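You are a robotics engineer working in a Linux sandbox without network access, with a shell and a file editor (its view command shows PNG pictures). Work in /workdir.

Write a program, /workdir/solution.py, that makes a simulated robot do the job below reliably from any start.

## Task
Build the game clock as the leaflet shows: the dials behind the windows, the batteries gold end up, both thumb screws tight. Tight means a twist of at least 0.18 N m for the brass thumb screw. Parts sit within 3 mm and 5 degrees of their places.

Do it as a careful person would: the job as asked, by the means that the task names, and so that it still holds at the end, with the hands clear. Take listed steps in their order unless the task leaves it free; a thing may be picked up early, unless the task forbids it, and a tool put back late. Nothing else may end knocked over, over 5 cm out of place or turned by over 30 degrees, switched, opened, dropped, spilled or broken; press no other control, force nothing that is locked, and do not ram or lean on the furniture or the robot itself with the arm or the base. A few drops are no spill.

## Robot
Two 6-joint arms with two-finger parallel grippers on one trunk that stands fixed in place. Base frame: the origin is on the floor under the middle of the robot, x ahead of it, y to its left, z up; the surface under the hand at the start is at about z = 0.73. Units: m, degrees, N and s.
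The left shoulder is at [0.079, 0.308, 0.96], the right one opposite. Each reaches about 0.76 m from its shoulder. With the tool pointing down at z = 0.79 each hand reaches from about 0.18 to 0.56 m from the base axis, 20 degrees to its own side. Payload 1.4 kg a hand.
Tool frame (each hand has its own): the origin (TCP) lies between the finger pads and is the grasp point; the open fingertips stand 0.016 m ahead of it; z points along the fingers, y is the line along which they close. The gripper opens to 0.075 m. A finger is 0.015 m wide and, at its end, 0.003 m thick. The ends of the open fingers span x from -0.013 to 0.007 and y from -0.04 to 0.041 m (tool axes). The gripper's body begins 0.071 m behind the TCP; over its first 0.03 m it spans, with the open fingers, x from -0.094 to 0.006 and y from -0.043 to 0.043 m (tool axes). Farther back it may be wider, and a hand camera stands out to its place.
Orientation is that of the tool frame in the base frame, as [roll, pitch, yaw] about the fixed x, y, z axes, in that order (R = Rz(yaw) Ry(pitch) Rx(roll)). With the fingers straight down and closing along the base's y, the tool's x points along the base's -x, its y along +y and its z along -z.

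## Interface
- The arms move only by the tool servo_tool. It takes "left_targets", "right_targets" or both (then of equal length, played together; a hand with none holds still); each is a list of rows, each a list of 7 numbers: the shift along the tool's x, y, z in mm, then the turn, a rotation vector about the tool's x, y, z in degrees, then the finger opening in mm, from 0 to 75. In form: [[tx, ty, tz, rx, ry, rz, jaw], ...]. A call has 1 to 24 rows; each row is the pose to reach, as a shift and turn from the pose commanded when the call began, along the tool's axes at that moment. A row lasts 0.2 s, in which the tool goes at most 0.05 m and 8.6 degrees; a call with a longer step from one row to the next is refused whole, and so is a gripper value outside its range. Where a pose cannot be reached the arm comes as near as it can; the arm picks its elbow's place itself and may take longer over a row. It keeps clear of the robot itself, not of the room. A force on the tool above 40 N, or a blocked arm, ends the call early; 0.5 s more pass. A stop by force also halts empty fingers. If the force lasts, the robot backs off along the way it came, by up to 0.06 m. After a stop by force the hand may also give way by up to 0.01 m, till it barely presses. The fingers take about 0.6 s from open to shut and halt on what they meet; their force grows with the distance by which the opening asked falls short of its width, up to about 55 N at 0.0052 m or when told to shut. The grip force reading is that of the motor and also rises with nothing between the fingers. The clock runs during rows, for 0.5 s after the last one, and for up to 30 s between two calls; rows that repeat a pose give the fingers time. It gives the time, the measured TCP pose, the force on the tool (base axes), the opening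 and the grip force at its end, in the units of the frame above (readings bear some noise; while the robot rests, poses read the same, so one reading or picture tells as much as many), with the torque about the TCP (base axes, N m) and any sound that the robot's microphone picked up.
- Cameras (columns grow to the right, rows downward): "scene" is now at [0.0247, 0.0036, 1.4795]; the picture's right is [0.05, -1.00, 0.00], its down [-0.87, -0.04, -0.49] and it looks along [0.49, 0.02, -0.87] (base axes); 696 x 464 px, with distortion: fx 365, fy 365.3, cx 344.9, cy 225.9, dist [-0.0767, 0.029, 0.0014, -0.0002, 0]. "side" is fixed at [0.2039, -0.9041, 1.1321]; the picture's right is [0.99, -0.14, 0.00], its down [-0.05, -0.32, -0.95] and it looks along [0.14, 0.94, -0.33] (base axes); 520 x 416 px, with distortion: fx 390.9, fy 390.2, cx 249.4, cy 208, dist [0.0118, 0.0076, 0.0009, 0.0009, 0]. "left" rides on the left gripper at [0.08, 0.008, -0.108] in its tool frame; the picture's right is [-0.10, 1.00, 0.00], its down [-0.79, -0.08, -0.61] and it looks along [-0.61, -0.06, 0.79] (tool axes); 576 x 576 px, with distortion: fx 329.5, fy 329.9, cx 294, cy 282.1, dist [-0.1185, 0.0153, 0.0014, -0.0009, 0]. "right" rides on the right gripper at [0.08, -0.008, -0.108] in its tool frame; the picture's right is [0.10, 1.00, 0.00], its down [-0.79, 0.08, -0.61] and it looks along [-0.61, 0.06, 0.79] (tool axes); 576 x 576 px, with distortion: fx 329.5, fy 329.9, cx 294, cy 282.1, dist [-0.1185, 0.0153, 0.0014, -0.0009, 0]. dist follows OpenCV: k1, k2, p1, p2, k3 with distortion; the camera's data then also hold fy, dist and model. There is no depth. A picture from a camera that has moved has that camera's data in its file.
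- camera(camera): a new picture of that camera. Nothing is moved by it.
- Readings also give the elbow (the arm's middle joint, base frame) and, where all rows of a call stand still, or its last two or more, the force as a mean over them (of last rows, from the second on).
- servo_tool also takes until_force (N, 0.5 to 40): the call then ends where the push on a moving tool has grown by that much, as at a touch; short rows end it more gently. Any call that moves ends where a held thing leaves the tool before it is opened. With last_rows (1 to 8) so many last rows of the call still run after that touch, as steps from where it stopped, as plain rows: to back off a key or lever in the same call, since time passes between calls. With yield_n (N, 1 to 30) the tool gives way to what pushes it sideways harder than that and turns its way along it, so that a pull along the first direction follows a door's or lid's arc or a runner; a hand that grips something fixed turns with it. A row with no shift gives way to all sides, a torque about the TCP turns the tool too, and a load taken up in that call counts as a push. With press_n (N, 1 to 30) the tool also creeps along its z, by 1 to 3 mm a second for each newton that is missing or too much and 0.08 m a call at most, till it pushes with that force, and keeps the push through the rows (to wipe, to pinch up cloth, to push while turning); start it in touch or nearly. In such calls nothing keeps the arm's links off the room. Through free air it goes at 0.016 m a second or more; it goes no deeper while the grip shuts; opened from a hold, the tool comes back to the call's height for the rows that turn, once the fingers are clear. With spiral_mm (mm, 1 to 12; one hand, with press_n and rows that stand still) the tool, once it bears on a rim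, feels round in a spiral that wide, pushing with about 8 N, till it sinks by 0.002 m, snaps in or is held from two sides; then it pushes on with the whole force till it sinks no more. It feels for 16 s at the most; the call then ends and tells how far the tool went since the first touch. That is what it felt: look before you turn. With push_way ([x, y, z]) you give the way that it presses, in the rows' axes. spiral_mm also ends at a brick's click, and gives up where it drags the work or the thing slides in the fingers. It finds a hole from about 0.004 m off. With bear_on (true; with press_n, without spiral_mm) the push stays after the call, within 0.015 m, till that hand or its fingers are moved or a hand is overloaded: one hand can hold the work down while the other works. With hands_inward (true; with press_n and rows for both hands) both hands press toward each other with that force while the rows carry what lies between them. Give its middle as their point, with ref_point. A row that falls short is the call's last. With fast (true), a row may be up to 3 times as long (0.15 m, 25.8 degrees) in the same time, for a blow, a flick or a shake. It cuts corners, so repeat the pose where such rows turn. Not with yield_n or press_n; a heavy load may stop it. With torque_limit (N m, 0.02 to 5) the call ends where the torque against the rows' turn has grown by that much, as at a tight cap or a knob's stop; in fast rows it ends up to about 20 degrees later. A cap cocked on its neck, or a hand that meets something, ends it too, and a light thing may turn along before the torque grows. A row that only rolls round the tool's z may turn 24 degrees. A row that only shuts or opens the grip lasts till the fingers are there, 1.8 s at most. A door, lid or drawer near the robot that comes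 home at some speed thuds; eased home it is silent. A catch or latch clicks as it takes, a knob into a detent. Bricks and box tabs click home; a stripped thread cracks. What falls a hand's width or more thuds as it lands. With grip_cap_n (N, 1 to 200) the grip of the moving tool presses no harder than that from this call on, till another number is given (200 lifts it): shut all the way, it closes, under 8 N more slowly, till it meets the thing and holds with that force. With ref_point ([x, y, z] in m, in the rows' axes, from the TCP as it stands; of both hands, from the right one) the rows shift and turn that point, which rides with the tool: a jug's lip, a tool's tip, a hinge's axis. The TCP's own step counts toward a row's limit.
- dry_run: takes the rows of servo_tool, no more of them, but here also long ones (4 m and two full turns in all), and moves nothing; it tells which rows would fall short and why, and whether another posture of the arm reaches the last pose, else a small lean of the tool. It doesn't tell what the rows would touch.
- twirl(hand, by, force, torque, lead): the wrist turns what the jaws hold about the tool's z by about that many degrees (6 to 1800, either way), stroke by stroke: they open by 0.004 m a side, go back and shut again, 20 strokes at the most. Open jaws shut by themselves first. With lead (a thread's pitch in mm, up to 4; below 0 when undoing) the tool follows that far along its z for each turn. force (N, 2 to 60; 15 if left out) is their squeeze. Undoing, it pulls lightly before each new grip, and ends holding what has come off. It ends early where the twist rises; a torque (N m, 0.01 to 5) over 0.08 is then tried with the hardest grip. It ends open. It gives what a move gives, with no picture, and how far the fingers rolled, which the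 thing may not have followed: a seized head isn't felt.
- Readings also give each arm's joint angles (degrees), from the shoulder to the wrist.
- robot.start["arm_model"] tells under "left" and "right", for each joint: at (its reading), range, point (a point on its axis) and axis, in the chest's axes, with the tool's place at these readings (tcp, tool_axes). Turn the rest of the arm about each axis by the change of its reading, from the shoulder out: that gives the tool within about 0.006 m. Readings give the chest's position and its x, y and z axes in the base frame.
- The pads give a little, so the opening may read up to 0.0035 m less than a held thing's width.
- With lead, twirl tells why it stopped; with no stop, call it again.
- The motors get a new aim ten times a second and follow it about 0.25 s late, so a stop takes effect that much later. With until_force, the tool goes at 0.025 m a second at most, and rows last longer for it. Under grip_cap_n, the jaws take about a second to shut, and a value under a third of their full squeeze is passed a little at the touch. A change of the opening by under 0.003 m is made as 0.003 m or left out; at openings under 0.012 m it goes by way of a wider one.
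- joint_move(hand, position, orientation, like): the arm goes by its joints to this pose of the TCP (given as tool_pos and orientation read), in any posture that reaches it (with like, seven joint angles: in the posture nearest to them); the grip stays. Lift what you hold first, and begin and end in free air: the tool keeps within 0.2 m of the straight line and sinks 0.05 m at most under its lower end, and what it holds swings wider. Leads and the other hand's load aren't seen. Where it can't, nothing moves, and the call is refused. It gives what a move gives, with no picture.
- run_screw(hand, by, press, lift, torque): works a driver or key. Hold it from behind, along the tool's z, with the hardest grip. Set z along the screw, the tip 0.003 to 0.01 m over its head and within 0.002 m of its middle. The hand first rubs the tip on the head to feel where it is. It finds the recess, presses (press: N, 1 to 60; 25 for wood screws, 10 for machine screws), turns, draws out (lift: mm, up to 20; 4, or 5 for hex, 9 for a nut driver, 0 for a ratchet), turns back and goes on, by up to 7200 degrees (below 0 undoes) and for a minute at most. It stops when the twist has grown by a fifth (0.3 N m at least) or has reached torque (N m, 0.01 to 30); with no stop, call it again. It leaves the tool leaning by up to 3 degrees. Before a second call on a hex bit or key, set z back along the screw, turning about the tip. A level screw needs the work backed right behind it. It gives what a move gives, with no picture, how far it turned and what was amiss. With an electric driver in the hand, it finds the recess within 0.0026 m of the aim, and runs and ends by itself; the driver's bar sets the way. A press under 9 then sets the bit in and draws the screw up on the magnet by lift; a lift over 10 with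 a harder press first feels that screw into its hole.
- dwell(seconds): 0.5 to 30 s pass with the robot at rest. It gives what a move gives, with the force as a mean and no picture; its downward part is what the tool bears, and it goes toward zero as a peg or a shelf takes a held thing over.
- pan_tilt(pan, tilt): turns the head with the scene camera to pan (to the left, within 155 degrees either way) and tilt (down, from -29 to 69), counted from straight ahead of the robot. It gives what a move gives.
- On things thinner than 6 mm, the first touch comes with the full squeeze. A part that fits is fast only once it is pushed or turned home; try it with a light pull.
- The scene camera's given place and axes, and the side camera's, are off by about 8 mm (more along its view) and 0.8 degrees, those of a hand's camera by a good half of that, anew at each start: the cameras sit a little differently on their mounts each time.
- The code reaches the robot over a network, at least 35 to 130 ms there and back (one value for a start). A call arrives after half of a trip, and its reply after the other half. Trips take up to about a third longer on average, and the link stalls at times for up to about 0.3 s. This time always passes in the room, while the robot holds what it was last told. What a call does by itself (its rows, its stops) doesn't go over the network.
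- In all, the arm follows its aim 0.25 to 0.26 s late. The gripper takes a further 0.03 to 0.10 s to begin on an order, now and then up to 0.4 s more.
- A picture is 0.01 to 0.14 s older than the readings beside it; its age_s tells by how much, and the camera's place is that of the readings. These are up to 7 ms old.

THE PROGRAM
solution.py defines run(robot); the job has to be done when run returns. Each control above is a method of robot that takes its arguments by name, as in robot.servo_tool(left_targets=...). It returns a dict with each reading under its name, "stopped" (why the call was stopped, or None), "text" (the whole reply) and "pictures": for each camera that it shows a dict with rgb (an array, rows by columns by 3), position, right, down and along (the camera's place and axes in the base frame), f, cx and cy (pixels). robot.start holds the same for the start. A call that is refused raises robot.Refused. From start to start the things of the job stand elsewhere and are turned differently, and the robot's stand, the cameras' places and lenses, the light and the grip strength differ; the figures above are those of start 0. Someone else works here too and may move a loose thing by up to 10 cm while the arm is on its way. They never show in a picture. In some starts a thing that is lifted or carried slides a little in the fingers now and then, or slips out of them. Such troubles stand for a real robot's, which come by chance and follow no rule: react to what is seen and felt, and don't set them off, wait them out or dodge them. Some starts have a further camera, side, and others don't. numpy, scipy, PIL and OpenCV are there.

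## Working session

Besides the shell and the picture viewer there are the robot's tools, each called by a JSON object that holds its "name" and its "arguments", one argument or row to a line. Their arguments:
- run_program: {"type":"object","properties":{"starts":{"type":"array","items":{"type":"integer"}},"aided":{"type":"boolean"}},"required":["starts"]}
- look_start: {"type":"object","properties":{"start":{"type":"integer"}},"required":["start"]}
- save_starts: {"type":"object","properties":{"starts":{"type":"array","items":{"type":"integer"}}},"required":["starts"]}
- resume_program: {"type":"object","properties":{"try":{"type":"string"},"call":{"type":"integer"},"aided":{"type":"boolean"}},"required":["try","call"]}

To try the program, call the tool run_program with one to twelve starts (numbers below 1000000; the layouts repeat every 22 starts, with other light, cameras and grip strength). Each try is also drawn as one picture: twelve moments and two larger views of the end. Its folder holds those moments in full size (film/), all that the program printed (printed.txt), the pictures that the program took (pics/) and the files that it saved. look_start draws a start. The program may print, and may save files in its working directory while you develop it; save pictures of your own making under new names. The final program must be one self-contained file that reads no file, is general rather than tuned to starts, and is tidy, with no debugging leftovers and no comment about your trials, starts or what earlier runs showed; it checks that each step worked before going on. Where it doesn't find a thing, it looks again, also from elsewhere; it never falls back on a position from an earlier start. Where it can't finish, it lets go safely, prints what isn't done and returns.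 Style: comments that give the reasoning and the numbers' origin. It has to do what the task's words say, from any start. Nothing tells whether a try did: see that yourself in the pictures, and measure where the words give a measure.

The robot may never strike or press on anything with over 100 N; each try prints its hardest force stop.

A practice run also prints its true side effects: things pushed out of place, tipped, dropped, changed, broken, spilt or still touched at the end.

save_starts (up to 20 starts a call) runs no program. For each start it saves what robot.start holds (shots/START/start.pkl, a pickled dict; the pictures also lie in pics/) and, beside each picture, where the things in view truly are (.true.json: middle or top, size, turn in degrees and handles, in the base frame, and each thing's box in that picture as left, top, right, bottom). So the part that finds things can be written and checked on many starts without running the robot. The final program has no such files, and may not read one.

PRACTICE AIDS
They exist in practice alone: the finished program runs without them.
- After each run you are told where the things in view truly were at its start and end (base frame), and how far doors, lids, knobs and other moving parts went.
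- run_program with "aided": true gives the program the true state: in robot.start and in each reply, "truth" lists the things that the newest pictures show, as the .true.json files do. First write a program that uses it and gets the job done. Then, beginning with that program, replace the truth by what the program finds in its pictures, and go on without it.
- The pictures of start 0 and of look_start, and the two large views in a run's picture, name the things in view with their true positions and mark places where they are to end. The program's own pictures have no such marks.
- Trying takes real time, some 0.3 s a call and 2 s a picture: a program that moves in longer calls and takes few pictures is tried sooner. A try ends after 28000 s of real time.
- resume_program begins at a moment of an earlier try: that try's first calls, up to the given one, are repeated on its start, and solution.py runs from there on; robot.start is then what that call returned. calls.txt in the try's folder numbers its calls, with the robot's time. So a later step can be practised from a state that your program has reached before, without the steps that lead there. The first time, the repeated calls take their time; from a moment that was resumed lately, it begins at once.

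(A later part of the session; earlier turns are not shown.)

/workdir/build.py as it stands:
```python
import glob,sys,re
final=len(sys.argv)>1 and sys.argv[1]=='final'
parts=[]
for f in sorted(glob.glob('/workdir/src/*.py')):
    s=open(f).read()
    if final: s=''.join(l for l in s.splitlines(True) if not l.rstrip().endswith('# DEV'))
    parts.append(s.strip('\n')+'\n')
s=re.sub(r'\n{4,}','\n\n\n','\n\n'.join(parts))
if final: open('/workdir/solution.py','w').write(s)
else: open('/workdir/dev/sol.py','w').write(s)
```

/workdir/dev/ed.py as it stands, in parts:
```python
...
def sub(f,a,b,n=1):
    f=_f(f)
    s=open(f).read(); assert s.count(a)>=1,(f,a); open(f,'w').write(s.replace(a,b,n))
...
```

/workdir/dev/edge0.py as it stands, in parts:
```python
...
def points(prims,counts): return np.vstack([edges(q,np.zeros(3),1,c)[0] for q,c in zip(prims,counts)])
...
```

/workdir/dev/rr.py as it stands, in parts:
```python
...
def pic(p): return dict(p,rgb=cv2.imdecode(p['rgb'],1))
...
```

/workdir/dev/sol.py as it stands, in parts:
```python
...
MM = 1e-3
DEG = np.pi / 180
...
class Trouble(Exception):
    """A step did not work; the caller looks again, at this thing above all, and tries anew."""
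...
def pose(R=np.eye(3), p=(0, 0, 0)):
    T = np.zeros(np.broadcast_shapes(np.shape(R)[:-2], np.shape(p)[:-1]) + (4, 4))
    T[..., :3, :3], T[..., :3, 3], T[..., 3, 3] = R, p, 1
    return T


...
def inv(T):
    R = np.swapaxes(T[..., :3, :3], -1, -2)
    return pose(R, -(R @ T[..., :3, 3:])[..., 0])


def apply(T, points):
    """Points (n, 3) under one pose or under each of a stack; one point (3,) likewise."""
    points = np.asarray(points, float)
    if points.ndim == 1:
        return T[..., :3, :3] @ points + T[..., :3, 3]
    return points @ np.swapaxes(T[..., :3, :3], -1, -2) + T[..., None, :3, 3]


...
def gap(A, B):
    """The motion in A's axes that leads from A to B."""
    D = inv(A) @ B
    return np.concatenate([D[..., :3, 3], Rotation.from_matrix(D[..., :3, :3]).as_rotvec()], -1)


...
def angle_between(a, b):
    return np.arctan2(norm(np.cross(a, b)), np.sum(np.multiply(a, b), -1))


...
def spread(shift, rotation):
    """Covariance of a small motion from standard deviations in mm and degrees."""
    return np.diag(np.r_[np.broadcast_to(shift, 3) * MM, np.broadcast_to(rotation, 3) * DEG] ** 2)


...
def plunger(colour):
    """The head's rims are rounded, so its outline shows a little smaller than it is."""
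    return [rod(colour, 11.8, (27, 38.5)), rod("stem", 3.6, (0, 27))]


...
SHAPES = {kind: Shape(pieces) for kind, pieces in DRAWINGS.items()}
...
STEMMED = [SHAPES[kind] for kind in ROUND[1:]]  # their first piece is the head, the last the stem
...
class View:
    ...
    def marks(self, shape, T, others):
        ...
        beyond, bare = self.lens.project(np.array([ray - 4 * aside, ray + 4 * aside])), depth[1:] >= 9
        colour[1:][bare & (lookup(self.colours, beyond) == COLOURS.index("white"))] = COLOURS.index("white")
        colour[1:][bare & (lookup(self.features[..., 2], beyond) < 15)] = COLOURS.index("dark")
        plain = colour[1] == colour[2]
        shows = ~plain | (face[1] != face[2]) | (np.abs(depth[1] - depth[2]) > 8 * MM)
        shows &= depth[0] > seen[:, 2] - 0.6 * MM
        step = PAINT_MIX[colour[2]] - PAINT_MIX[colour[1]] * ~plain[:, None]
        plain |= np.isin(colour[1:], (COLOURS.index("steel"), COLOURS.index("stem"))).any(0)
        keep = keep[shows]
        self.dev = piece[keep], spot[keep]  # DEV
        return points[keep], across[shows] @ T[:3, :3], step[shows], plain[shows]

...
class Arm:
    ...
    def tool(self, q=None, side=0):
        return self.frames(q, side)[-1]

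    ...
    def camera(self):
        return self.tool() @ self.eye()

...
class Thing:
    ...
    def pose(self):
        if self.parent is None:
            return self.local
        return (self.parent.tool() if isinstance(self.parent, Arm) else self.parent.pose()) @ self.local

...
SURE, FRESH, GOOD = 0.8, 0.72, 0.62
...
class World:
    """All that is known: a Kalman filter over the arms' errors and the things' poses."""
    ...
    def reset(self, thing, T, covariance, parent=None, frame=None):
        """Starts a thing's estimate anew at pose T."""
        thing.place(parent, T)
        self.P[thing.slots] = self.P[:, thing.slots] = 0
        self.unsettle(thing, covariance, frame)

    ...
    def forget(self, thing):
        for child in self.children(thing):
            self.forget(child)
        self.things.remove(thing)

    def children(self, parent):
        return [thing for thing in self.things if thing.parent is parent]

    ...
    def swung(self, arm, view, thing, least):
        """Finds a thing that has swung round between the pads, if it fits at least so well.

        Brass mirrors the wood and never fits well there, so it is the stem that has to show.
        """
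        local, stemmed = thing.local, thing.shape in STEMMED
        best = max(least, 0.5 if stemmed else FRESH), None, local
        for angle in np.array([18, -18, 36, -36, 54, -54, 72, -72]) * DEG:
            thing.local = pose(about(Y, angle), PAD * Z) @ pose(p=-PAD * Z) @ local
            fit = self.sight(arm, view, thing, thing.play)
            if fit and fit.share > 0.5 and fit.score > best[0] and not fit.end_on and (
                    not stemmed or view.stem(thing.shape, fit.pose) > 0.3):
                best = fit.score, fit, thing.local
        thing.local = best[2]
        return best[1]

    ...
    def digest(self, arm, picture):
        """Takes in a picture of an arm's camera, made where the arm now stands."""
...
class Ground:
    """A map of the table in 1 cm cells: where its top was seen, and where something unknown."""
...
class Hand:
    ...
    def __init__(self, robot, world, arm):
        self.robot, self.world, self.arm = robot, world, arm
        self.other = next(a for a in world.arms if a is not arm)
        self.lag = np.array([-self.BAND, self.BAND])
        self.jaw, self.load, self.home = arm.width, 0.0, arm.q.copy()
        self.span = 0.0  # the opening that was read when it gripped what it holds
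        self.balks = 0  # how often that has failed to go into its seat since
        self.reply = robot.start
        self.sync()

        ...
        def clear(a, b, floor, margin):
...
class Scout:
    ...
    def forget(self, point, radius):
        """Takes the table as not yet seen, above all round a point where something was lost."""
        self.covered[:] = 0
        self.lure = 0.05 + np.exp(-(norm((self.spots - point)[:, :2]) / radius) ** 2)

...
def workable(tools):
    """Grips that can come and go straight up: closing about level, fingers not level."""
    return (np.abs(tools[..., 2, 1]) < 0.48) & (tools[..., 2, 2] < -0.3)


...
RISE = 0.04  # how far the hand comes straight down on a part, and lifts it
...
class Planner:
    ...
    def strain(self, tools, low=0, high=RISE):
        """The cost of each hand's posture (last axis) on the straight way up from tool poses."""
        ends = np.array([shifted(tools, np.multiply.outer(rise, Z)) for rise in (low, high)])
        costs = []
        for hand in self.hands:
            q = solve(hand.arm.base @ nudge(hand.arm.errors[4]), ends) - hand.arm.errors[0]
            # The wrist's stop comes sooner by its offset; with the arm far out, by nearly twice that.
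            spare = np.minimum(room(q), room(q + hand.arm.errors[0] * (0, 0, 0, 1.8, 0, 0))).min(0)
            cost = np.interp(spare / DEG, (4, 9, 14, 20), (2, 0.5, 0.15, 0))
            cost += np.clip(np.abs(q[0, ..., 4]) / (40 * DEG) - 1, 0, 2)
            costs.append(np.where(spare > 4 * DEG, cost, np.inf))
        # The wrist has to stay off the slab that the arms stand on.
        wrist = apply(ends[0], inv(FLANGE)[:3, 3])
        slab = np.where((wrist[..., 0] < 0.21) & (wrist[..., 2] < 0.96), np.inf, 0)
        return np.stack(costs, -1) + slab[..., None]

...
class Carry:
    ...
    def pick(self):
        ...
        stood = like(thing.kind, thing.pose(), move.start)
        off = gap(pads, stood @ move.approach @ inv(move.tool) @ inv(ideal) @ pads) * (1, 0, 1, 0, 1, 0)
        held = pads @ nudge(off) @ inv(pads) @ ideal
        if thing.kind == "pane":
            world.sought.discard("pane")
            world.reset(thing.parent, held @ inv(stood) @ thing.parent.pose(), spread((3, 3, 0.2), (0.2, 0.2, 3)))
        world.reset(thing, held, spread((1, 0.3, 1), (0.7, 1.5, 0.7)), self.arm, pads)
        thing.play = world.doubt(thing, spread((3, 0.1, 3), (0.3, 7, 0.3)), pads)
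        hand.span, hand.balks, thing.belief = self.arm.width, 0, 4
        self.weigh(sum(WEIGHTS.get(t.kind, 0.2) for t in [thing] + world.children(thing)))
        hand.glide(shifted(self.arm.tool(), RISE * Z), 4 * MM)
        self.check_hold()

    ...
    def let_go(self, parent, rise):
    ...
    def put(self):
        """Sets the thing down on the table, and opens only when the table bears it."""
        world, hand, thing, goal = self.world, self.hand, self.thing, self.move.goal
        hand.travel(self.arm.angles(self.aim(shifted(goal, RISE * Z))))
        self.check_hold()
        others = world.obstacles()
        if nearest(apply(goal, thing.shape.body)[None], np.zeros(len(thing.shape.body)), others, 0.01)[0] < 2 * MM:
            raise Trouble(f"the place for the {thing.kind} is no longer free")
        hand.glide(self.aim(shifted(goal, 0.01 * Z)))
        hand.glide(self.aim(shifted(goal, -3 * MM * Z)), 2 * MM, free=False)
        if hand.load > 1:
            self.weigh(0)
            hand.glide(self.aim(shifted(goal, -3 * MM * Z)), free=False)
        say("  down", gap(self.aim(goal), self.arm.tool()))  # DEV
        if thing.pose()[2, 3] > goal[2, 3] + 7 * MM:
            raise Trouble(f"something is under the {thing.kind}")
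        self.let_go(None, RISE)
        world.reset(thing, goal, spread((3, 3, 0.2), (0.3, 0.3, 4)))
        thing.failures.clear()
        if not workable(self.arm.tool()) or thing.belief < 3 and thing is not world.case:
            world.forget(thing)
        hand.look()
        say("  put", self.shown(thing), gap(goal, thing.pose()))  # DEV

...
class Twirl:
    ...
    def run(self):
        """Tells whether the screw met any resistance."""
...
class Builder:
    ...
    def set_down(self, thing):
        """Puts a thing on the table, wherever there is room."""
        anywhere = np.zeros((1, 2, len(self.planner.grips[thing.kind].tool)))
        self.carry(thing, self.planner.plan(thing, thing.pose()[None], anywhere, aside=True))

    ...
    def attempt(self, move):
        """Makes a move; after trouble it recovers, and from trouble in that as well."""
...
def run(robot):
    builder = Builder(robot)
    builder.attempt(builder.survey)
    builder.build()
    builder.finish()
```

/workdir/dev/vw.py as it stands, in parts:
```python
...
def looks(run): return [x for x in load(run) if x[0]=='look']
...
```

```bash
cd /workdir/dev; python vw.py 053_start217 125:200,170,160 2>&1 | grep "plunger" | cut -c1-150; cp ../v/a.png ../v/b.png; python vw.py 053_start217 125:200,170,160 raw q >/dev/null; cp ../v/a.png ../v/c.png;  grep -n "== the black" ../runs/048_start203/log.txt | head -3; python vw.py 048_start203 $(grep "== the black" ../runs/048_start203/log.txt | head -1 | sed 's/.*look \([0-9]*\).*/\1/' | awk '{print $1+3}'):200,170,160 | grep "plunger"| cut -c1-150; python -c "
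import cv2,numpy as np
cv2.imwrite('/workdir/v/a.png',np.hstack([cv2.imread('/workdir/v/%s.png'%c) for c in 'bca']))"
```

```text
     black plunger old sc 0.63 sup 0.63 ag 0.81 sp 0.01 sh 0.85 st 0.0/0.0 [ 0.53  0.03  0.72  0.08 -0.67 -0.  ]
     black plunger old sc 0.63 sup 0.63 ag 0.81 sp 0.01 sh 0.85 st 0.0/0.0 [ 0.56  0.02  0.74  0.07 -0.66 -0.  ]
     black plunger old sc 1.00 sup 1.00 ag 0.77 sp 0.00 sh 0.82 st 0.0/0.0 [-10.35   0.71  -0.3    0.86   2.7   -0.01]
226:== the black plunger (part 8) | call 397 look 101 t 756 cpu 139
231:== the black plunger (part 8) | call 408 look 104 t 777 cpu 141
291:== the black plunger (part 8) | call 480 look 120 t 912 cpu 151
     white plunger new0 0 sc 0.21 sup 0.51 ag 0.80 sp 0.17 sh 0.69 st 0.0/0.0 [-2.08 -1.76 -0.01  0.02  0.02 -0.03]
     white plunger new1 0 sc -0.01 sup 0.23 ag 0.83 sp 0.17 sh 0.87 st 0.3/0.3 [ 1.3   0.01  3.91 -0.   -8.78 -0.  ]
     white plunger new1 0 sc 0.28 sup 0.51 ag 0.77 sp 0.15 sh 0.94 st 0.2/0.1 [ 3.65 -0.02  4.74 -0.   -6.13  0.  ]
     white plunger new3 0 sc 0.08 sup 0.56 ag 0.76 sp 0.26 sh 0.89 st 0.0/0.0 [-5.06  0.49 -0.01 -0.    0.01 -0.32]
```

View /workdir/v/a.png

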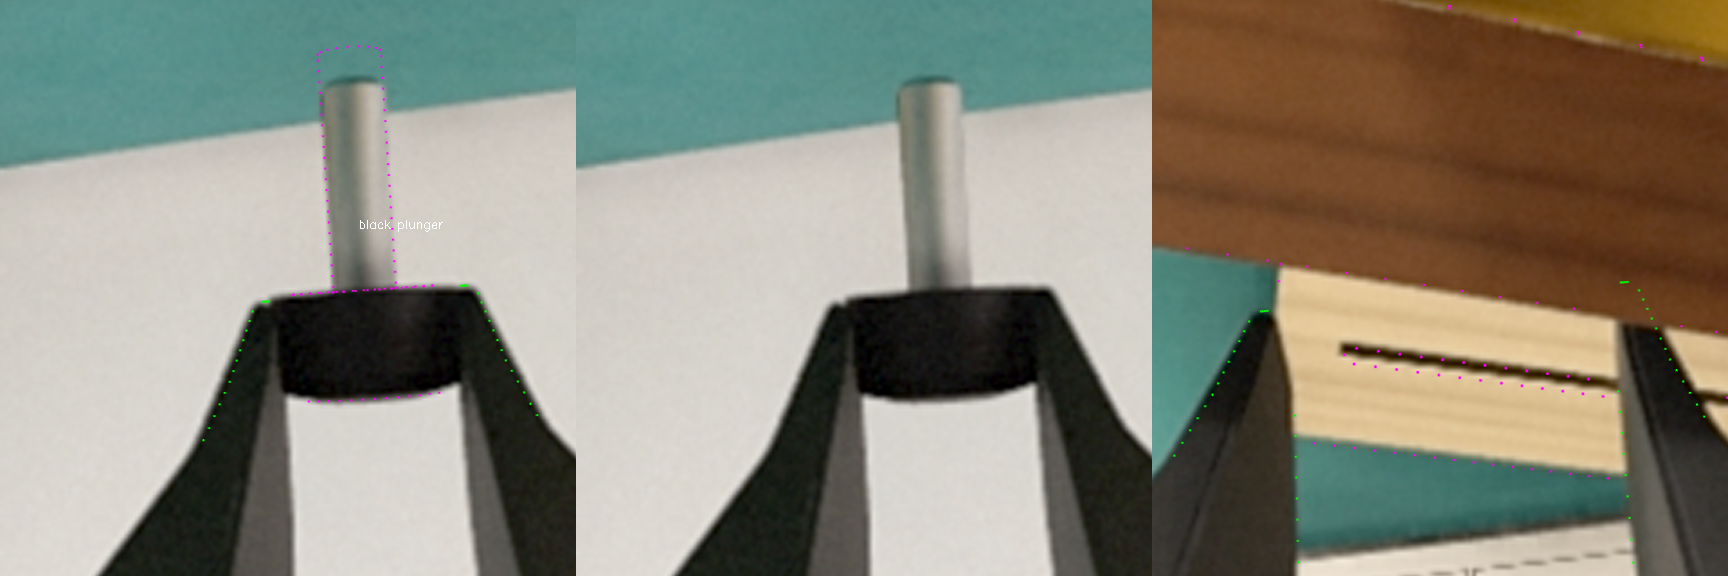

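```bash
cd /workdir; sed -n 1,60p src/30_shapes.py | grep -n -A22 "^class Shape"; sed -n 38,62p src/35_parts.py; cat dev/ed.py; sed -n 1,40p dev/rr.py
```

```text
31:class Shape:
32-    """A union of boxes and cylinders."""
33-
34-    def __init__(self, pieces):
35-        self.centre, self.half, self.order, self.round, self.colour, self.solid = map(
36-            np.array, zip(*pieces))
37-        self.back = np.argsort(self.order, 1)
38-        every = np.arange(len(pieces))
39-        self.corners = np.stack([self.place(every, c) for c in grid(*[(-1, 1)] * 3)], 1)
40-        self.low, self.high = self.corners.min((0, 1)), self.corners.max((0, 1))
41-        self.middle, self.radius = (self.low + self.high) / 2, norm(self.high - self.low) / 2
42-        self.skin, self.normal, self.tint, self.area = self.surface(self.radius / 9)
43-        self.body = self.surface(max(self.radius / 7, 3 * MM), rims=True)[0]
44-
45-    def place(self, piece, u):
46-        """Points of pieces, from coordinates that run from -1 to 1 across each."""
47-        return np.take_along_axis(self.centre[piece] + self.half[piece] * u, self.back[piece], -1)
48-
49-    def surface(self, step, rims=False):
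50-        """Points on the outside, with their normals, colours and the area each stands for."""
51-        piece, spots, normals, areas = [], [], [], []
52-        for i, half in enumerate(self.half):
53-            counts = np.maximum(np.round(2 * half / step), 1).astype(int)
                      disc("hole", 7.3, 74, (s * 43, 19.3))]),
    "closed case": [box("wood", (-108, 108), (-36, 36), (2, 110.4))] + windows() + fittings(110.4),
    "pane": [box("glass", (-81, 81), (-1.5, 1.5), (0, 86))],
    "movement": [box("dark", (-32, 32), (-14.6, 14.8), (0, 64)),
                 box("white", (-32, 32), (-14.8, -14.6), (0, 64)), box("red", (-6.9, 6.9), (5, 14.8), (64, 76))],
    "battery": [rod("blue", 6.8, (0, 34.7)), rod("brass", 6.8, (34.7, 48.7)), rod("white", 2.6, (48.7, 50))],
    "rocker": [box("orange", (-55, 55), (-6.1, 6.1), (0, 8)), disc("hole", 2.2, 8), disc("hole", 2.2, 0)],
    "top": [box("wood", (-108, 108), (-36, 36), (6, 12.4))] + fittings(12.4)
    + both(lambda s: [box("wood", (s * 72, s * 80), (-28, 28), (0, 6))]),
    "black plunger": plunger("dark"),
    "white plunger": plunger("white"),
    "screw": [rod("brass", 11.8, (21, 31)), rod("brass", 6.7, (16, 21)), rod("thread", 2.4, (0, 16))],
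    "holder": [box("pine", (-80, 80), (-25, 25), (0, 22))],
    "rocker rest": [box("pine", (-50, 50), (-20, 20), (0, 2))]
    + both(lambda s: [box("pine", (s * 36, s * 44), (-20, 20), (2, 12))]),
    "pane holder": [box("pine", (-95, 95), (-25, 25), (0, 20)),
                    box("slot", (-82, 82), (-2, 2), (19.9, 20.1), solid=False)],
}
SHAPES = {kind: Shape(pieces) for kind, pieces in DRAWINGS.items()}
ROUND = ("battery", "black plunger", "white plunger", "screw")
STEMMED = [SHAPES[kind] for kind in ROUND[1:]]  # their first piece is the head, the last the stem
HALF_TURN = pose(about(Z, np.pi))

# The colour by which each kind is first noticed, large and sure kinds before small ones.
SIGNS = {"wood": ("case", "closed case", "top"), "pine": ("pane holder", "holder", "rocker rest"),
import glob
def _f(f): return glob.glob('/workdir/src/'+f+'*')[0] if '/' not in f else f
def sub(f,a,b,n=1):
    f=_f(f)
    s=open(f).read(); assert s.count(a)>=1,(f,a); open(f,'w').write(s.replace(a,b,n))
def between(f,a,b,new):
    """replaces from a up to (not including) b; b=None: to the end"""
    f=_f(f)
    s=open(f).read(); i=s.index(a); j=s.index(b,i+1) if b else len(s); open(f,'w').write(s[:i]+new+s[j:])
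"""reading and replaying rec.pkl"""
import os; os.environ['OMP_NUM_THREADS']='1'; os.environ['OPENBLAS_NUM_THREADS']='1'
import pickle,glob
from rp import *
def load(run):
    d=(glob.glob(f'/workdir/runs/{run}')+glob.glob(f'/workdir/runs/{run}*'))[0];f=open(d+'/rec.pkl','rb');L=[]
    while True:
        try: L.append(pickle.load(f))
        except (EOFError,pickle.UnpicklingError): return L
def pic(p): return dict(p,rgb=cv2.imdecode(p['rgb'],1))
def play(run,each=None,log=False,limit=999,L=None):
    L=L or load(run);w=World(L[0][1]);n=0
    if log: w.note=lambda arm,view,k,f,tag:f and print('     %s %s sc %.2f sup %.2f ag %.2f sp %.2f sh %.2f'%(k,tag,f.score,f.support,f.agree,f.spill,f.share))
    for x in L:
        if x[0]=='read':
            for a in w.arms: q=a.q;a.read(x[1]);w.moved(a,norm(a.q-q))
        if x[0]=='look':
            a=w.arms[x[1]=='right'];p=pic(x[2])
            for b,s in zip(w.arms,x[3]): b.side=s
            if log: print('view',n)
            v=w.digest(a,p);n+=1
            if each: each(w,a,v,p)
            if n>=limit: break
    return w
def gmap(w):
    g=w.ground;im=np.zeros(g.SIZE+(3,),np.uint8);im[g.room>0]=(60,60,60);im[g.inside>0]=(0,90,90);im[g.bare>0]=(0,160,160);im[(g.strange>0)&(g.bare==0)]+=np.uint8((90,0,0));im[g.free<0,2]=220
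    im=cv2.resize(im,None,fx=3,fy=3,interpolation=0)
    for t in w.things:
        p=(apply(t.pose(),t.shape.body)[:,1::-1]-g.CORNER[::-1])/g.CELL*3+1
        cv2.polylines(im,[cv2.convexHull(p.astype(np.int32))],True,(255,255,0))
    return np.ascontiguousarray(im[::-1,::-1])
```

```bash
cd /workdir/dev; python - <<'E'
from ed import *
sub('35','''    """The head's rims are rounded, so its outline shows a little smaller than it is."""''','''    """The head's rim is rounded, so from most sides it shows a little smaller than it is."""''')
sub('35','''HALF_TURN = pose(''','''DOMED, DOME = STEMMED[:2], 1.5 * MM  # a plunger's head shows so much taller when seen side-on
HALF_TURN = pose(''')
sub('40','''        keep = keep[shows]
        self.dev = piece[keep], spot[keep]  # DEV
        return points[keep], across[shows] @ T[:3, :3], step[shows], plain[shows]''','''        points, across = points[keep], across @ T[:3, :3]
        if shape in DOMED:
            # The eighth power follows a rounding of 2.5 mm to within 0.2 mm.
            points[:, 2] += DOME * across[:, 2] ** 8 * (points[:, 2] > shape.high[2] - MM / 10) * ~plain
        return points[shows], across[shows], step[shows], plain[shows]''')
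sub('50','''        best = max(least, 0.5 if stemmed else FRESH), None, local''','''        best = max(least, 0.5 if thing.kind == "screw" else FRESH), None, local''')
E
cd ..; grep -n "\.dev\b" src/*.py dev/*.py | cut -c1-140; python build.py; cat > dev/t5.py <<'E'
"""first in-hand looks of plungers: fit with and without the dome"""
from vw import *
import sol
def one(run):
    out=[]
    prev={}
    for i,x in enumerate(looks(run)):
        arms,things=pickle.loads(x[4])[:2]
        a=arms[x[1]=='right']
        held=[t for t in things if t.parent is a and 'plunger' in t.kind]
        if not held: prev[x[1]]=0; continue
        if prev.get(x[1]): continue
        prev[x[1]]=1
        T=inv(a.camera())@held[0].pose();ang=angle_between(T[:3,2],-apply(T,(0,0,.033)))/DEG
        res=[]
        for dome in (0,1.5e-3):
            sol.DOME=dome;sc=[]
            import builtins
            w=World.__new__(World);w.arms,w.things,P,w.pictures,w.case,w.sought=pickle.loads(x[4])
            for t in w.things:
                t.shape=SHAPES[t.kind]
                if not hasattr(t,"speed"): t.speed,t.track=np.zeros(3),None
            w.time=0;w.P=np.zeros((312,312));w.P[:len(P),:len(P)]=P;w.ground=Ground(w.arms);w.rng=np.random.default_rng(0);w.excused=[];w.ground.inside+=1;w.astray=set();w.sought=set()
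            b=w.arms[x[1]=='right'];t=w.children(b)[0];before=t.local
            w.note=lambda arm,view,k,f,tag:f and k==t.kind and sc.append(round(float(f.score),2))
            w.digest(b,pic(x[2]));g=gap(before,t.local)/np.repeat((MM,DEG),3)
            res.append('%5.1f %5.1f %5.1f  %-18s'%(g[0],g[2],g[4],str(sc[:3])))
        out.append((ang,'%s %3d %s view %3.0f | %s | %s'%(run[:12],i,held[0].kind[:5],ang,*res)))
    return out
from multiprocessing import Pool
runs=[os.path.basename(d) for p in sys.argv[1:] for d in sorted(glob.glob('/workdir/runs/%s_*'%p))]
with Pool(2) as p: R=sum(p.map(one,runs),[])
for r in sorted(R): print(r[1])
E
cd dev; cat rp.py | head -12; time python t5.py 048 053
```

```text
src/50_world.py:228:        fit.dev = here, there  # DEV
src/75_planning.py:381:        self.dev = best[0], hopes.min(), hopes[0]  # DEV
src/85_job.py:210:        say("site", self.site and (np.round(self.site[0][:2, 3], 3), round(np.arctan2(self.site[0][1, 0], self.site[0][0, 
dev/fitdim.py:23:            pts,ac,st,pl=v.marks(S,T,o);piece,spot=v.dev;px,nr,J=v.slopes(T,pts,ac);reach=4 if it<2 else 2.5
dev/pl.py:22:                T,bl=r;out.append('site %s yaw %.0f cost %.1f (stay %.1f)'%(T[:2,3],np.degrees(np.arctan2(T[1,0],T[0,0])),P.dev
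dev/pl.py:26:            else: out.append('stay %.1f'%P.dev[1][0])
dev/sol.py:588:        self.dev = piece[keep], spot[keep]  # DEV
dev/sol.py:1139:        fit.dev = here, there  # DEV
dev/sol.py:2403:        self.dev = best[0], hopes.min(), hopes[0]  # DEV
dev/sol.py:3011:        say("site", self.site and (np.round(self.site[0][:2, 3], 3), round(np.arctan2(self.site[0][1, 0], self.site[0][0, 0]
dev/vw.py:11:    if log: w.note=lambda arm,view,k,f,tag:f and print('     %s %s sc %.2f sup %.2f ag %.2f sp %.2f sh %.2f st %.1f/%.1f'%(k,ta
"""replay old-style logs through the World"""
import sys,glob,pickle,time,cv2,numpy as np
from sol import *
import sol
from layouts import layout
np.set_printoptions(precision=2,suppress=True,linewidth=200)
K={'black':'black plunger','white':'white plunger','rest':'rocker rest','stand':'pane holder'}
BANDS=np.array([.25,.8,.55,.5,.45,.35])*DEG
def save(f,im): cv2.imwrite('/workdir/v/'+f+'.png',np.ascontiguousarray(im[...,::-1]))
def bright(rgb,ex): return np.clip((rgb/(ex*2.3))**.7*255,0,255).astype(np.uint8)
def draw(w,arm,view,rgb,s=1,box=None):
    im=cv2.resize(bright(rgb,view.exposure),None,fx=s,fy=s,interpolation=cv2.INTER_CUBIC)
048_start199  99 black view   5 |  -0.1  -0.1  -0.0  [1.0]              |  -0.1  -0.1  -0.0  [1.0]             
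053_start209 141 black view  27 |   0.4   0.1  -1.7  [1.0]              |   0.4   0.0  -1.6  [0.93]            
048_start201 121 black view  31 |   0.3  -0.5  -0.5  [0.77, 0.82]       |   0.3  -0.5  -0.5  [0.77, 0.82]      
053_start209 149 white view  32 |   0.4  -0.3  -1.1  [0.86]             |   0.4  -0.3  -1.1  [0.84]            
053_start214  95 black view  32 |  -1.0  -1.1   2.4  [1.0]              |  -1.0  -1.1   2.6  [1.0]             
053_start215  96 white view  33 |   0.3  -0.0  -1.2  [0.87]             |   0.3  -0.0  -1.2  [0.87]            
053_start206 102 white view  33 |   0.0   0.0   0.0  [0.49, 0.48, 0.39] |   0.0   0.0   0.0  [0.49, 0.48, 0.45]
053_start208  96 black view  33 |   1.8  -1.1  -1.3  [1.0]              |   1.8  -1.1  -1.3  [1.0]             
048_start194 123 black view  33 |   0.0  -1.1   1.2  [1.0]              |   0.1  -1.2   1.2  [1.0]             
053_start207 108 black view  33 |   0.8   0.1  -0.0  [1.0]              |   0.8   0.1  -0.0  [1.0]             
053_start213  96 black view  34 |   1.3  -1.5   0.1  [1.0]              |   1.3  -1.5   0.1  [1.0]             
053_start206  94 black view  34 |  -0.8  -1.5   2.5  [1.0]              |  -0.8  -1.5   2.6  [1.0]             
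048_start194 137 white view  34 |   0.8   0.4  -1.3  [0.9]              |   0.8   0.4  -1.3  [0.9]             
053_start212 104 black view  34 |   0.1  -1.3   1.2  [1.0]              |  -0.1  -1.3   1.6  [0.85]            
053_start212 112 white view  34 |   1.3  -0.5  -1.5  [0.95]             |   1.3  -0.5  -1.5  [0.95]            
048_start193 112 white view  34 |   0.7  -0.9  -1.0  [0.94]             |   0.7  -0.9  -1.0  [0.94]            
048_start203 138 black view  34 |   1.5  -1.8  -0.6  [1.0]              |   1.5  -1.8  -0.6  [1.0]             
053_start217 180 white view  35 |   0.0   0.0   0.0  [0.51, 0.56, 0.51] |   0.0   0.0   0.0  [0.51, 0.51, 0.51]
048_start197 104 white view  35 |  -0.0  -0.4  -0.3  [0.91]             |  -0.0  -0.5  -0.2  [0.92]            
053_start211  97 black view  35 |  -0.1  -1.1   2.2  [1.0]              |  -0.1  -1.2   2.3  [1.0]             
048_start200 103 black view  35 |   0.8  -1.3  -0.1  [1.0]              |   0.8  -1.3  -0.1  [1.0]             
048_start199 108 white view  35 |   0.0   0.0   0.0  [0.36, 0.37, 0.37] |   0.0   0.0   0.0  [0.36, 0.37, 0.36]
048_start204 113 black view  35 |   0.6  -1.3   2.0  [1.0]              |   0.6  -1.3   2.1  [1.0]             
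048_start204 121 white view  36 |   0.6   0.1  -1.4  [0.89]             |   0.7   0.1  -1.4  [0.89]            
053_start210  91 black view  36 |   0.1  -1.0   1.3  [1.0]              |   0.0  -1.1   1.4  [1.0]             
048_start198  93 white view  43 |   0.4   0.5  -1.3  [0.96]             |   0.4   0.4  -1.2  [0.85]            
053_start215  88 black view  44 |   0.1  -0.8   1.2  [1.0]              |   0.1  -1.0   1.4  [1.0]             
053_start216 114 black view  44 |   0.0  -1.5   1.5  [0.95]             |  -0.1  -1.6   1.8  [0.95]            
048_start202  97 white view  44 |   1.0   0.0  -1.9  [1.0]              |   1.0  -0.1  -1.7  [1.0]             
048_start197  96 black view  45 |   0.2  -1.4   1.0  [1.0]              |   0.1  -1.7   1.4  [1.0]             
048_start203 106 black view  45 |  -3.4  -1.0   6.6  [0.9, 0.73, 1.0]   |  -3.8  -1.2   7.4  [0.87, 0.75, 1.0] 
048_start203 147 white view  45 |   0.0   0.0   0.0  []                 |   0.0   0.0   0.0  []                
048_start194  51 black view  53 |  -1.0  -0.8   0.0  [0.92]             |  -1.2  -1.2   0.8  [0.86]            
048_start198  85 black view  53 |   1.1  -0.2  -0.3  [1.0]              |   0.7  -0.5   0.6  [1.0]             
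053_start214 103 white view  54 |   0.5  -0.1  -1.1  [0.98]             |  -0.4  -0.2   0.5  [1.0]             
048_start193 104 black view  54 |   0.6  -0.2  -0.1  [1.0]              |   0.0  -0.5   1.2  [1.0]             
053_start216 121 white view  54 |   0.0   0.0   0.0  [0.1, 0.1, 0.23]   |   0.0   0.0   0.0  [0.1, 0.1, 0.23]  
048_start193  21 white view  55 |   0.1  -0.6  -0.5  [1.0]              |  -0.6  -0.9   0.8  [1.0]             
053_start211 105 white view  55 |   1.3   0.2  -1.6  [1.0]              |   0.2   0.1   0.1  [1.0]             
048_start200 111 white view  62 |   0.7  -0.2  -1.4  [1.0]              |  -0.8  -0.5   1.1  [1.0]             
048_start196 122 white view  64 |   0.9   0.6  -1.7  [1.0]              |  -0.3   0.2   0.8  [1.0]             
053_start207 120 white view  64 |   0.0   0.0   0.0  [0.35, 0.3, 0.6]   |   0.0   0.0   0.0  [0.35, 0.3, 0.6]  
048_start202  84 black view  64 |  -1.4  -0.2   2.1  [1.0]              |  -2.0  -0.9   4.4  [1.0]             
053_start210  99 white view  65 |   0.9   0.2  -1.6  [1.0]              |  -0.7  -0.2   1.3  [1.0]             
048_start201 130 white view  71 |   1.6   0.1  -2.5  [1.0]              |  -0.8  -0.3   1.3  [1.0]             
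048_start196 113 black view  74 |  -0.8  -0.3   0.6  [1.0]              |  -1.6  -1.0   3.5  [0.96]            
053_start208 108 white view  83 |  -1.1  -0.6   1.9  [0.73, 0.76, 0.75] |   0.9   0.1  -2.3  [0.8, 0.81]       
053_start213 108 white view  84 |  -0.7   1.2  -0.0  [0.94]             |   0.5  -0.3  -1.1  [0.94]            
048_start194 131 white view  84 |   0.6  -0.2  -1.9  [1.0]              |   0.6  -0.2  -1.9  [1.0]             
053_start217 125 black view  90 | -10.3  -0.3   2.7  [0.63, 0.63, 1.0]  |   2.4  -0.1  -1.7  [0.92]            
053_start217 158 black view 102 |   1.6  -0.8  -0.4  [0.95, 0.95]       |  -1.3  -0.8   1.4  [0.95, 0.95]      
053_start217 170 black view 104 |  -2.4   1.6   4.0  [0.99]             |  -1.2   0.9   0.9  [1.0]             
053_start209 132 black view 152 |   3.1   5.3  -3.0  [0.74, 0.74, 1.05] |   3.1   5.3  -3.1  [0.74, 0.74, 1.05]
real	0m20.627s
user	0m25.690s
sys	0m3.153s
```

```bash
cd /workdir/dev; python - <<'E'
from ed import *
sub('40','''            # The eighth power follows a rounding of 2.5 mm to within 0.2 mm.
            points[:, 2] += DOME * across[:, 2] ** 8 *''','''            # With a rounding of 2 to 3 mm, half of that is gone 17 degrees from side-on.
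            points[:, 2] += DOME * across[:, 2] ** 16 *''')
sub('80','''        if thing.pose()[2, 3] > goal[2, 3] + 7 * MM:
            raise Trouble(f"something is under the {thing.kind}")
        self.let_go(None, RISE)
        world.reset(thing, goal, spread((3, 3, 0.2), (0.3, 0.3, 4)))
        thing.failures.clear()
        if not workable(self.arm.tool()) or thing.belief < 3 and thing is not world.case:
            world.forget(thing)
''','''        # If it is held up time and again, it is on the table after all, but not as it seems to be.
        high = thing.pose()[2, 3] > goal[2, 3] + 7 * MM
        hand.snags += high
        if high and hand.snags < 3:
            raise Trouble(f"something is under the {thing.kind}")
        self.let_go(None, RISE)
        world.reset(thing, goal, spread((3, 3, 0.2), (0.3, 0.3, 4)))
        thing.failures.clear()
        if thing is not world.case and (high or thing.belief < 3 or not workable(self.arm.tool())):
            world.forget(thing)
''')
sub('80','''        hand.span, hand.balks, thing.belief = self.arm.width, 0, 4''','''        hand.span, hand.balks, hand.snags, thing.belief = self.arm.width, 0, 0, 4''')
sub('60','''        self.balks = 0  # how often that has failed to go into its seat since
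''','''        self.balks = self.snags = 0  # how often that has since failed to go into its seat, or down on the table
''')
sub('85','''        for hand in self.hands:
            if hand.held():
                self.attempt(lambda: self.set_down(hand.held()))
''','''        for hand in self.hands * 4:
            if hand.held():
                self.attempt(lambda: self.set_down(hand.held()))
''')
E
cd ..; python build.py; cd dev; python t5.py 048 053 | tail -20; cat rig.py | head -70; cat runner.py
```

```text
048_start198  85 black view  53 |   1.1  -0.2  -0.3  [1.0]              |   1.0  -0.3  -0.1  [1.0]             
053_start214 103 white view  54 |   0.5  -0.1  -1.1  [0.98]             |   0.4  -0.1  -0.7  [0.97]            
048_start193 104 black view  54 |   0.6  -0.2  -0.1  [1.0]              |   0.4  -0.2   0.3  [1.0]             
053_start216 121 white view  54 |   0.0   0.0   0.0  [0.1, 0.1, 0.23]   |   0.0   0.0   0.0  [0.1, 0.1, 0.23]  
048_start193  21 white view  55 |   0.1  -0.6  -0.5  [1.0]              |  -0.1  -0.7  -0.1  [1.0]             
053_start211 105 white view  55 |   1.3   0.2  -1.6  [1.0]              |   1.1   0.2  -1.3  [1.0]             
048_start200 111 white view  62 |   0.7  -0.2  -1.4  [1.0]              |  -0.2  -0.3  -0.2  [1.0]             
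048_start196 122 white view  64 |   0.9   0.6  -1.7  [1.0]              |   0.6   0.4  -0.9  [1.0]             
053_start207 120 white view  64 |   0.0   0.0   0.0  [0.35, 0.3, 0.6]   |   0.0   0.0   0.0  [0.35, 0.3, 0.6]  
048_start202  84 black view  64 |  -1.4  -0.2   2.1  [1.0]              |  -1.9  -0.5   3.5  [1.0]             
053_start210  99 white view  65 |   0.9   0.2  -1.6  [1.0]              |  -0.4   0.1   0.2  [1.0]             
048_start201 130 white view  71 |   1.6   0.1  -2.5  [1.0]              |  -0.5  -0.1   0.4  [1.0]             
048_start196 113 black view  74 |  -0.8  -0.3   0.6  [1.0]              |  -1.3  -0.9   2.8  [0.96]            
053_start208 108 white view  83 |  -1.1  -0.6   1.9  [0.73, 0.76, 0.75] |   1.1   0.2  -2.5  [0.81]            
053_start213 108 white view  84 |  -0.7   1.2  -0.0  [0.94]             |   0.6  -0.3  -1.2  [0.94]            
048_start194 131 white view  84 |   0.6  -0.2  -1.9  [1.0]              |   0.6  -0.2  -1.9  [1.0]             
053_start217 125 black view  90 | -10.3  -0.3   2.7  [0.63, 0.63, 1.0]  |   1.9  -0.3  -1.1  [0.92]            
053_start217 158 black view 102 |   1.6  -0.8  -0.4  [0.95, 0.95]       |  -0.5  -0.7   0.6  [0.93, 0.93]      
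053_start217 170 black view 104 |  -2.4   1.6   4.0  [0.99]             |  -1.7   1.2   2.3  [1.03]            
053_start209 132 black view 152 |   3.1   5.3  -3.0  [0.74, 0.74, 1.05] |   3.1   5.3  -3.0  [0.74, 0.74, 1.05]
"""development wrapper: logs everything for replay, saves checkpoints for resume_program"""
import sys,pickle,time,cv2,numpy as np,traceback,glob,os
sys.path.insert(0,'/workdir/dev')
import sol
from sol import *
np.set_printoptions(precision=2,suppress=True,linewidth=200)
LOG=open('rec.pkl','wb')
def rec(*a): pickle.dump(a,LOG);LOG.flush()
def hlog(self,what,*a):
    if what=='read': rec('read',{k:v for k,v in a[0].items() if k!='pictures'})
    elif what=='look':
        p=dict(a[0]);p['rgb']=cv2.imencode('.png',p['rgb'])[1];rec('look',self.arm.name,p,[x.side.copy() for x in self.world.arms],pickle.dumps((self.world.arms,self.world.things,self.world.P[:72+6*26,:72+6*26].astype(float),self.world.pictures,self.world.case,self.world.sought)))
    else: rec(what,self.arm.name,*a)
Hand.log=hlog
class Counted:
    def __init__(s,robot,n=0): s.robot,s.n,s.start,s.Refused=robot,n,robot.start,robot.Refused
    def __getattr__(s,k):
        def f(**kw):
            s.n+=1;return getattr(s.robot,k)(**kw)
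        return f
def checkpoint(b,name):
    r=b.hands[0].robot
    for h in b.hands: h.robot=None;h.reply={k:v for k,v in h.reply.items() if k!='pictures'}
    pickle.dump((b,r.n),open('c%d.pkl'%r.n,'wb'));print('== %s | call %d look %d t %.0f cpu %.0f'%(name,r.n,b.world.pictures,b.active.reply['time_s'],time.process_time()))
    for h in b.hands: h.robot=r
Builder.mark=checkpoint
def restore(robot,path):
    b,n=pickle.load(open(path,'rb'));r=Counted(robot,n) if robot else None
    for h in b.hands: h.robot=r
    for t in b.world.things:
        t.shape=SHAPES[t.kind]
        if not hasattr(t,'speed'): t.speed,t.track=np.zeros(3),None
    if not hasattr(b.world,'time'): b.world.time=max(h.reply['time_s'] for h in b.hands)
    if not hasattr(b,'placed'): b.placed=b.world.case is not None and b.site is None
    res=getattr(b.planner,'reserved',[]);old=b.seats;b.planner=Planner(b.world,b.hands);b.seats=b.planner.seats
    for s,o in zip(b.seats,old): s.thing,s.twist=o.thing,o.twist
    for h in b.hands: h.balks=getattr(h,'balks',0)
    b.home=getattr(b,'home',None);b.hauls=getattr(b,'hauls',0);b.planner.reserved=res;b.vain=getattr(b,'vain',0);b.scout.lure=getattr(b.scout,'lure',1.);b.shoves=getattr(b,'shoves',4);b.world.astray=set();b.world.excused=getattr(b.world,'excused',None) or []
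    return b
def begin(robot):
    rec('start',robot.start)
    return Builder(Counted(robot))
def inventory(b):
    for t in b.world.things:
        T=t.pose();print('  ',t.kind,t.belief,np.round(t.middle()*1000),'yaw %.0f tilt %.0f'%(np.arctan2(T[1,0],T[0,0])/DEG,angle_between(T[:3,2],Z)/DEG))
def quiet(f):
    def g(*a):
        out=sys.stdout;sys.stdout=open('log.txt','w',buffering=1)
        try: f(*a)
        except Exception: traceback.print_exc(file=sys.stdout);print('CRASH')
        sys.stdout=out;L=open('log.txt').read().splitlines();T={}
        for l in L:
            if l.startswith(('Trouble','Giving','The ','CRASH')): T[l[:90]]=T.get(l[:90],0)+1
        print(' | '.join('%dx %s'%(n,l.replace('Trouble: ','')) for l,n in T.items())[:600])
    return g
@quiet
def whole(robot):
    b=begin(robot);b.attempt(b.survey);inventory(b);b.build();b.finish();checkpoint(b,'end')
@quiet
def onward(robot,path):
    b=restore(robot,path);b.build();b.finish();checkpoint(b,'end')
@quiet
def some(robot,table):
    """table: (checkpoint, number of moves); the one whose time matches is taken"""
    def when(p): return max(h.reply['time_s'] for h in pickle.load(open(p,'rb'))[0].hands)
    path,n=min(((f'/workdir/runs/{p}.pkl',n) for p,n in table),key=lambda e:abs(when(e[0])-robot.start['time_s']))
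    print(path,when(path),robot.start['time_s']);b=restore(robot,path)
    for _ in range(n):
        name,move=b.next_step()
        if not name: break
import os; os.environ['OMP_NUM_THREADS']='1'; os.environ['OPENBLAS_NUM_THREADS']='1'
import sys; sys.path.insert(0,'/workdir/dev')
from rig import *
def run(robot): whole(robot)
```

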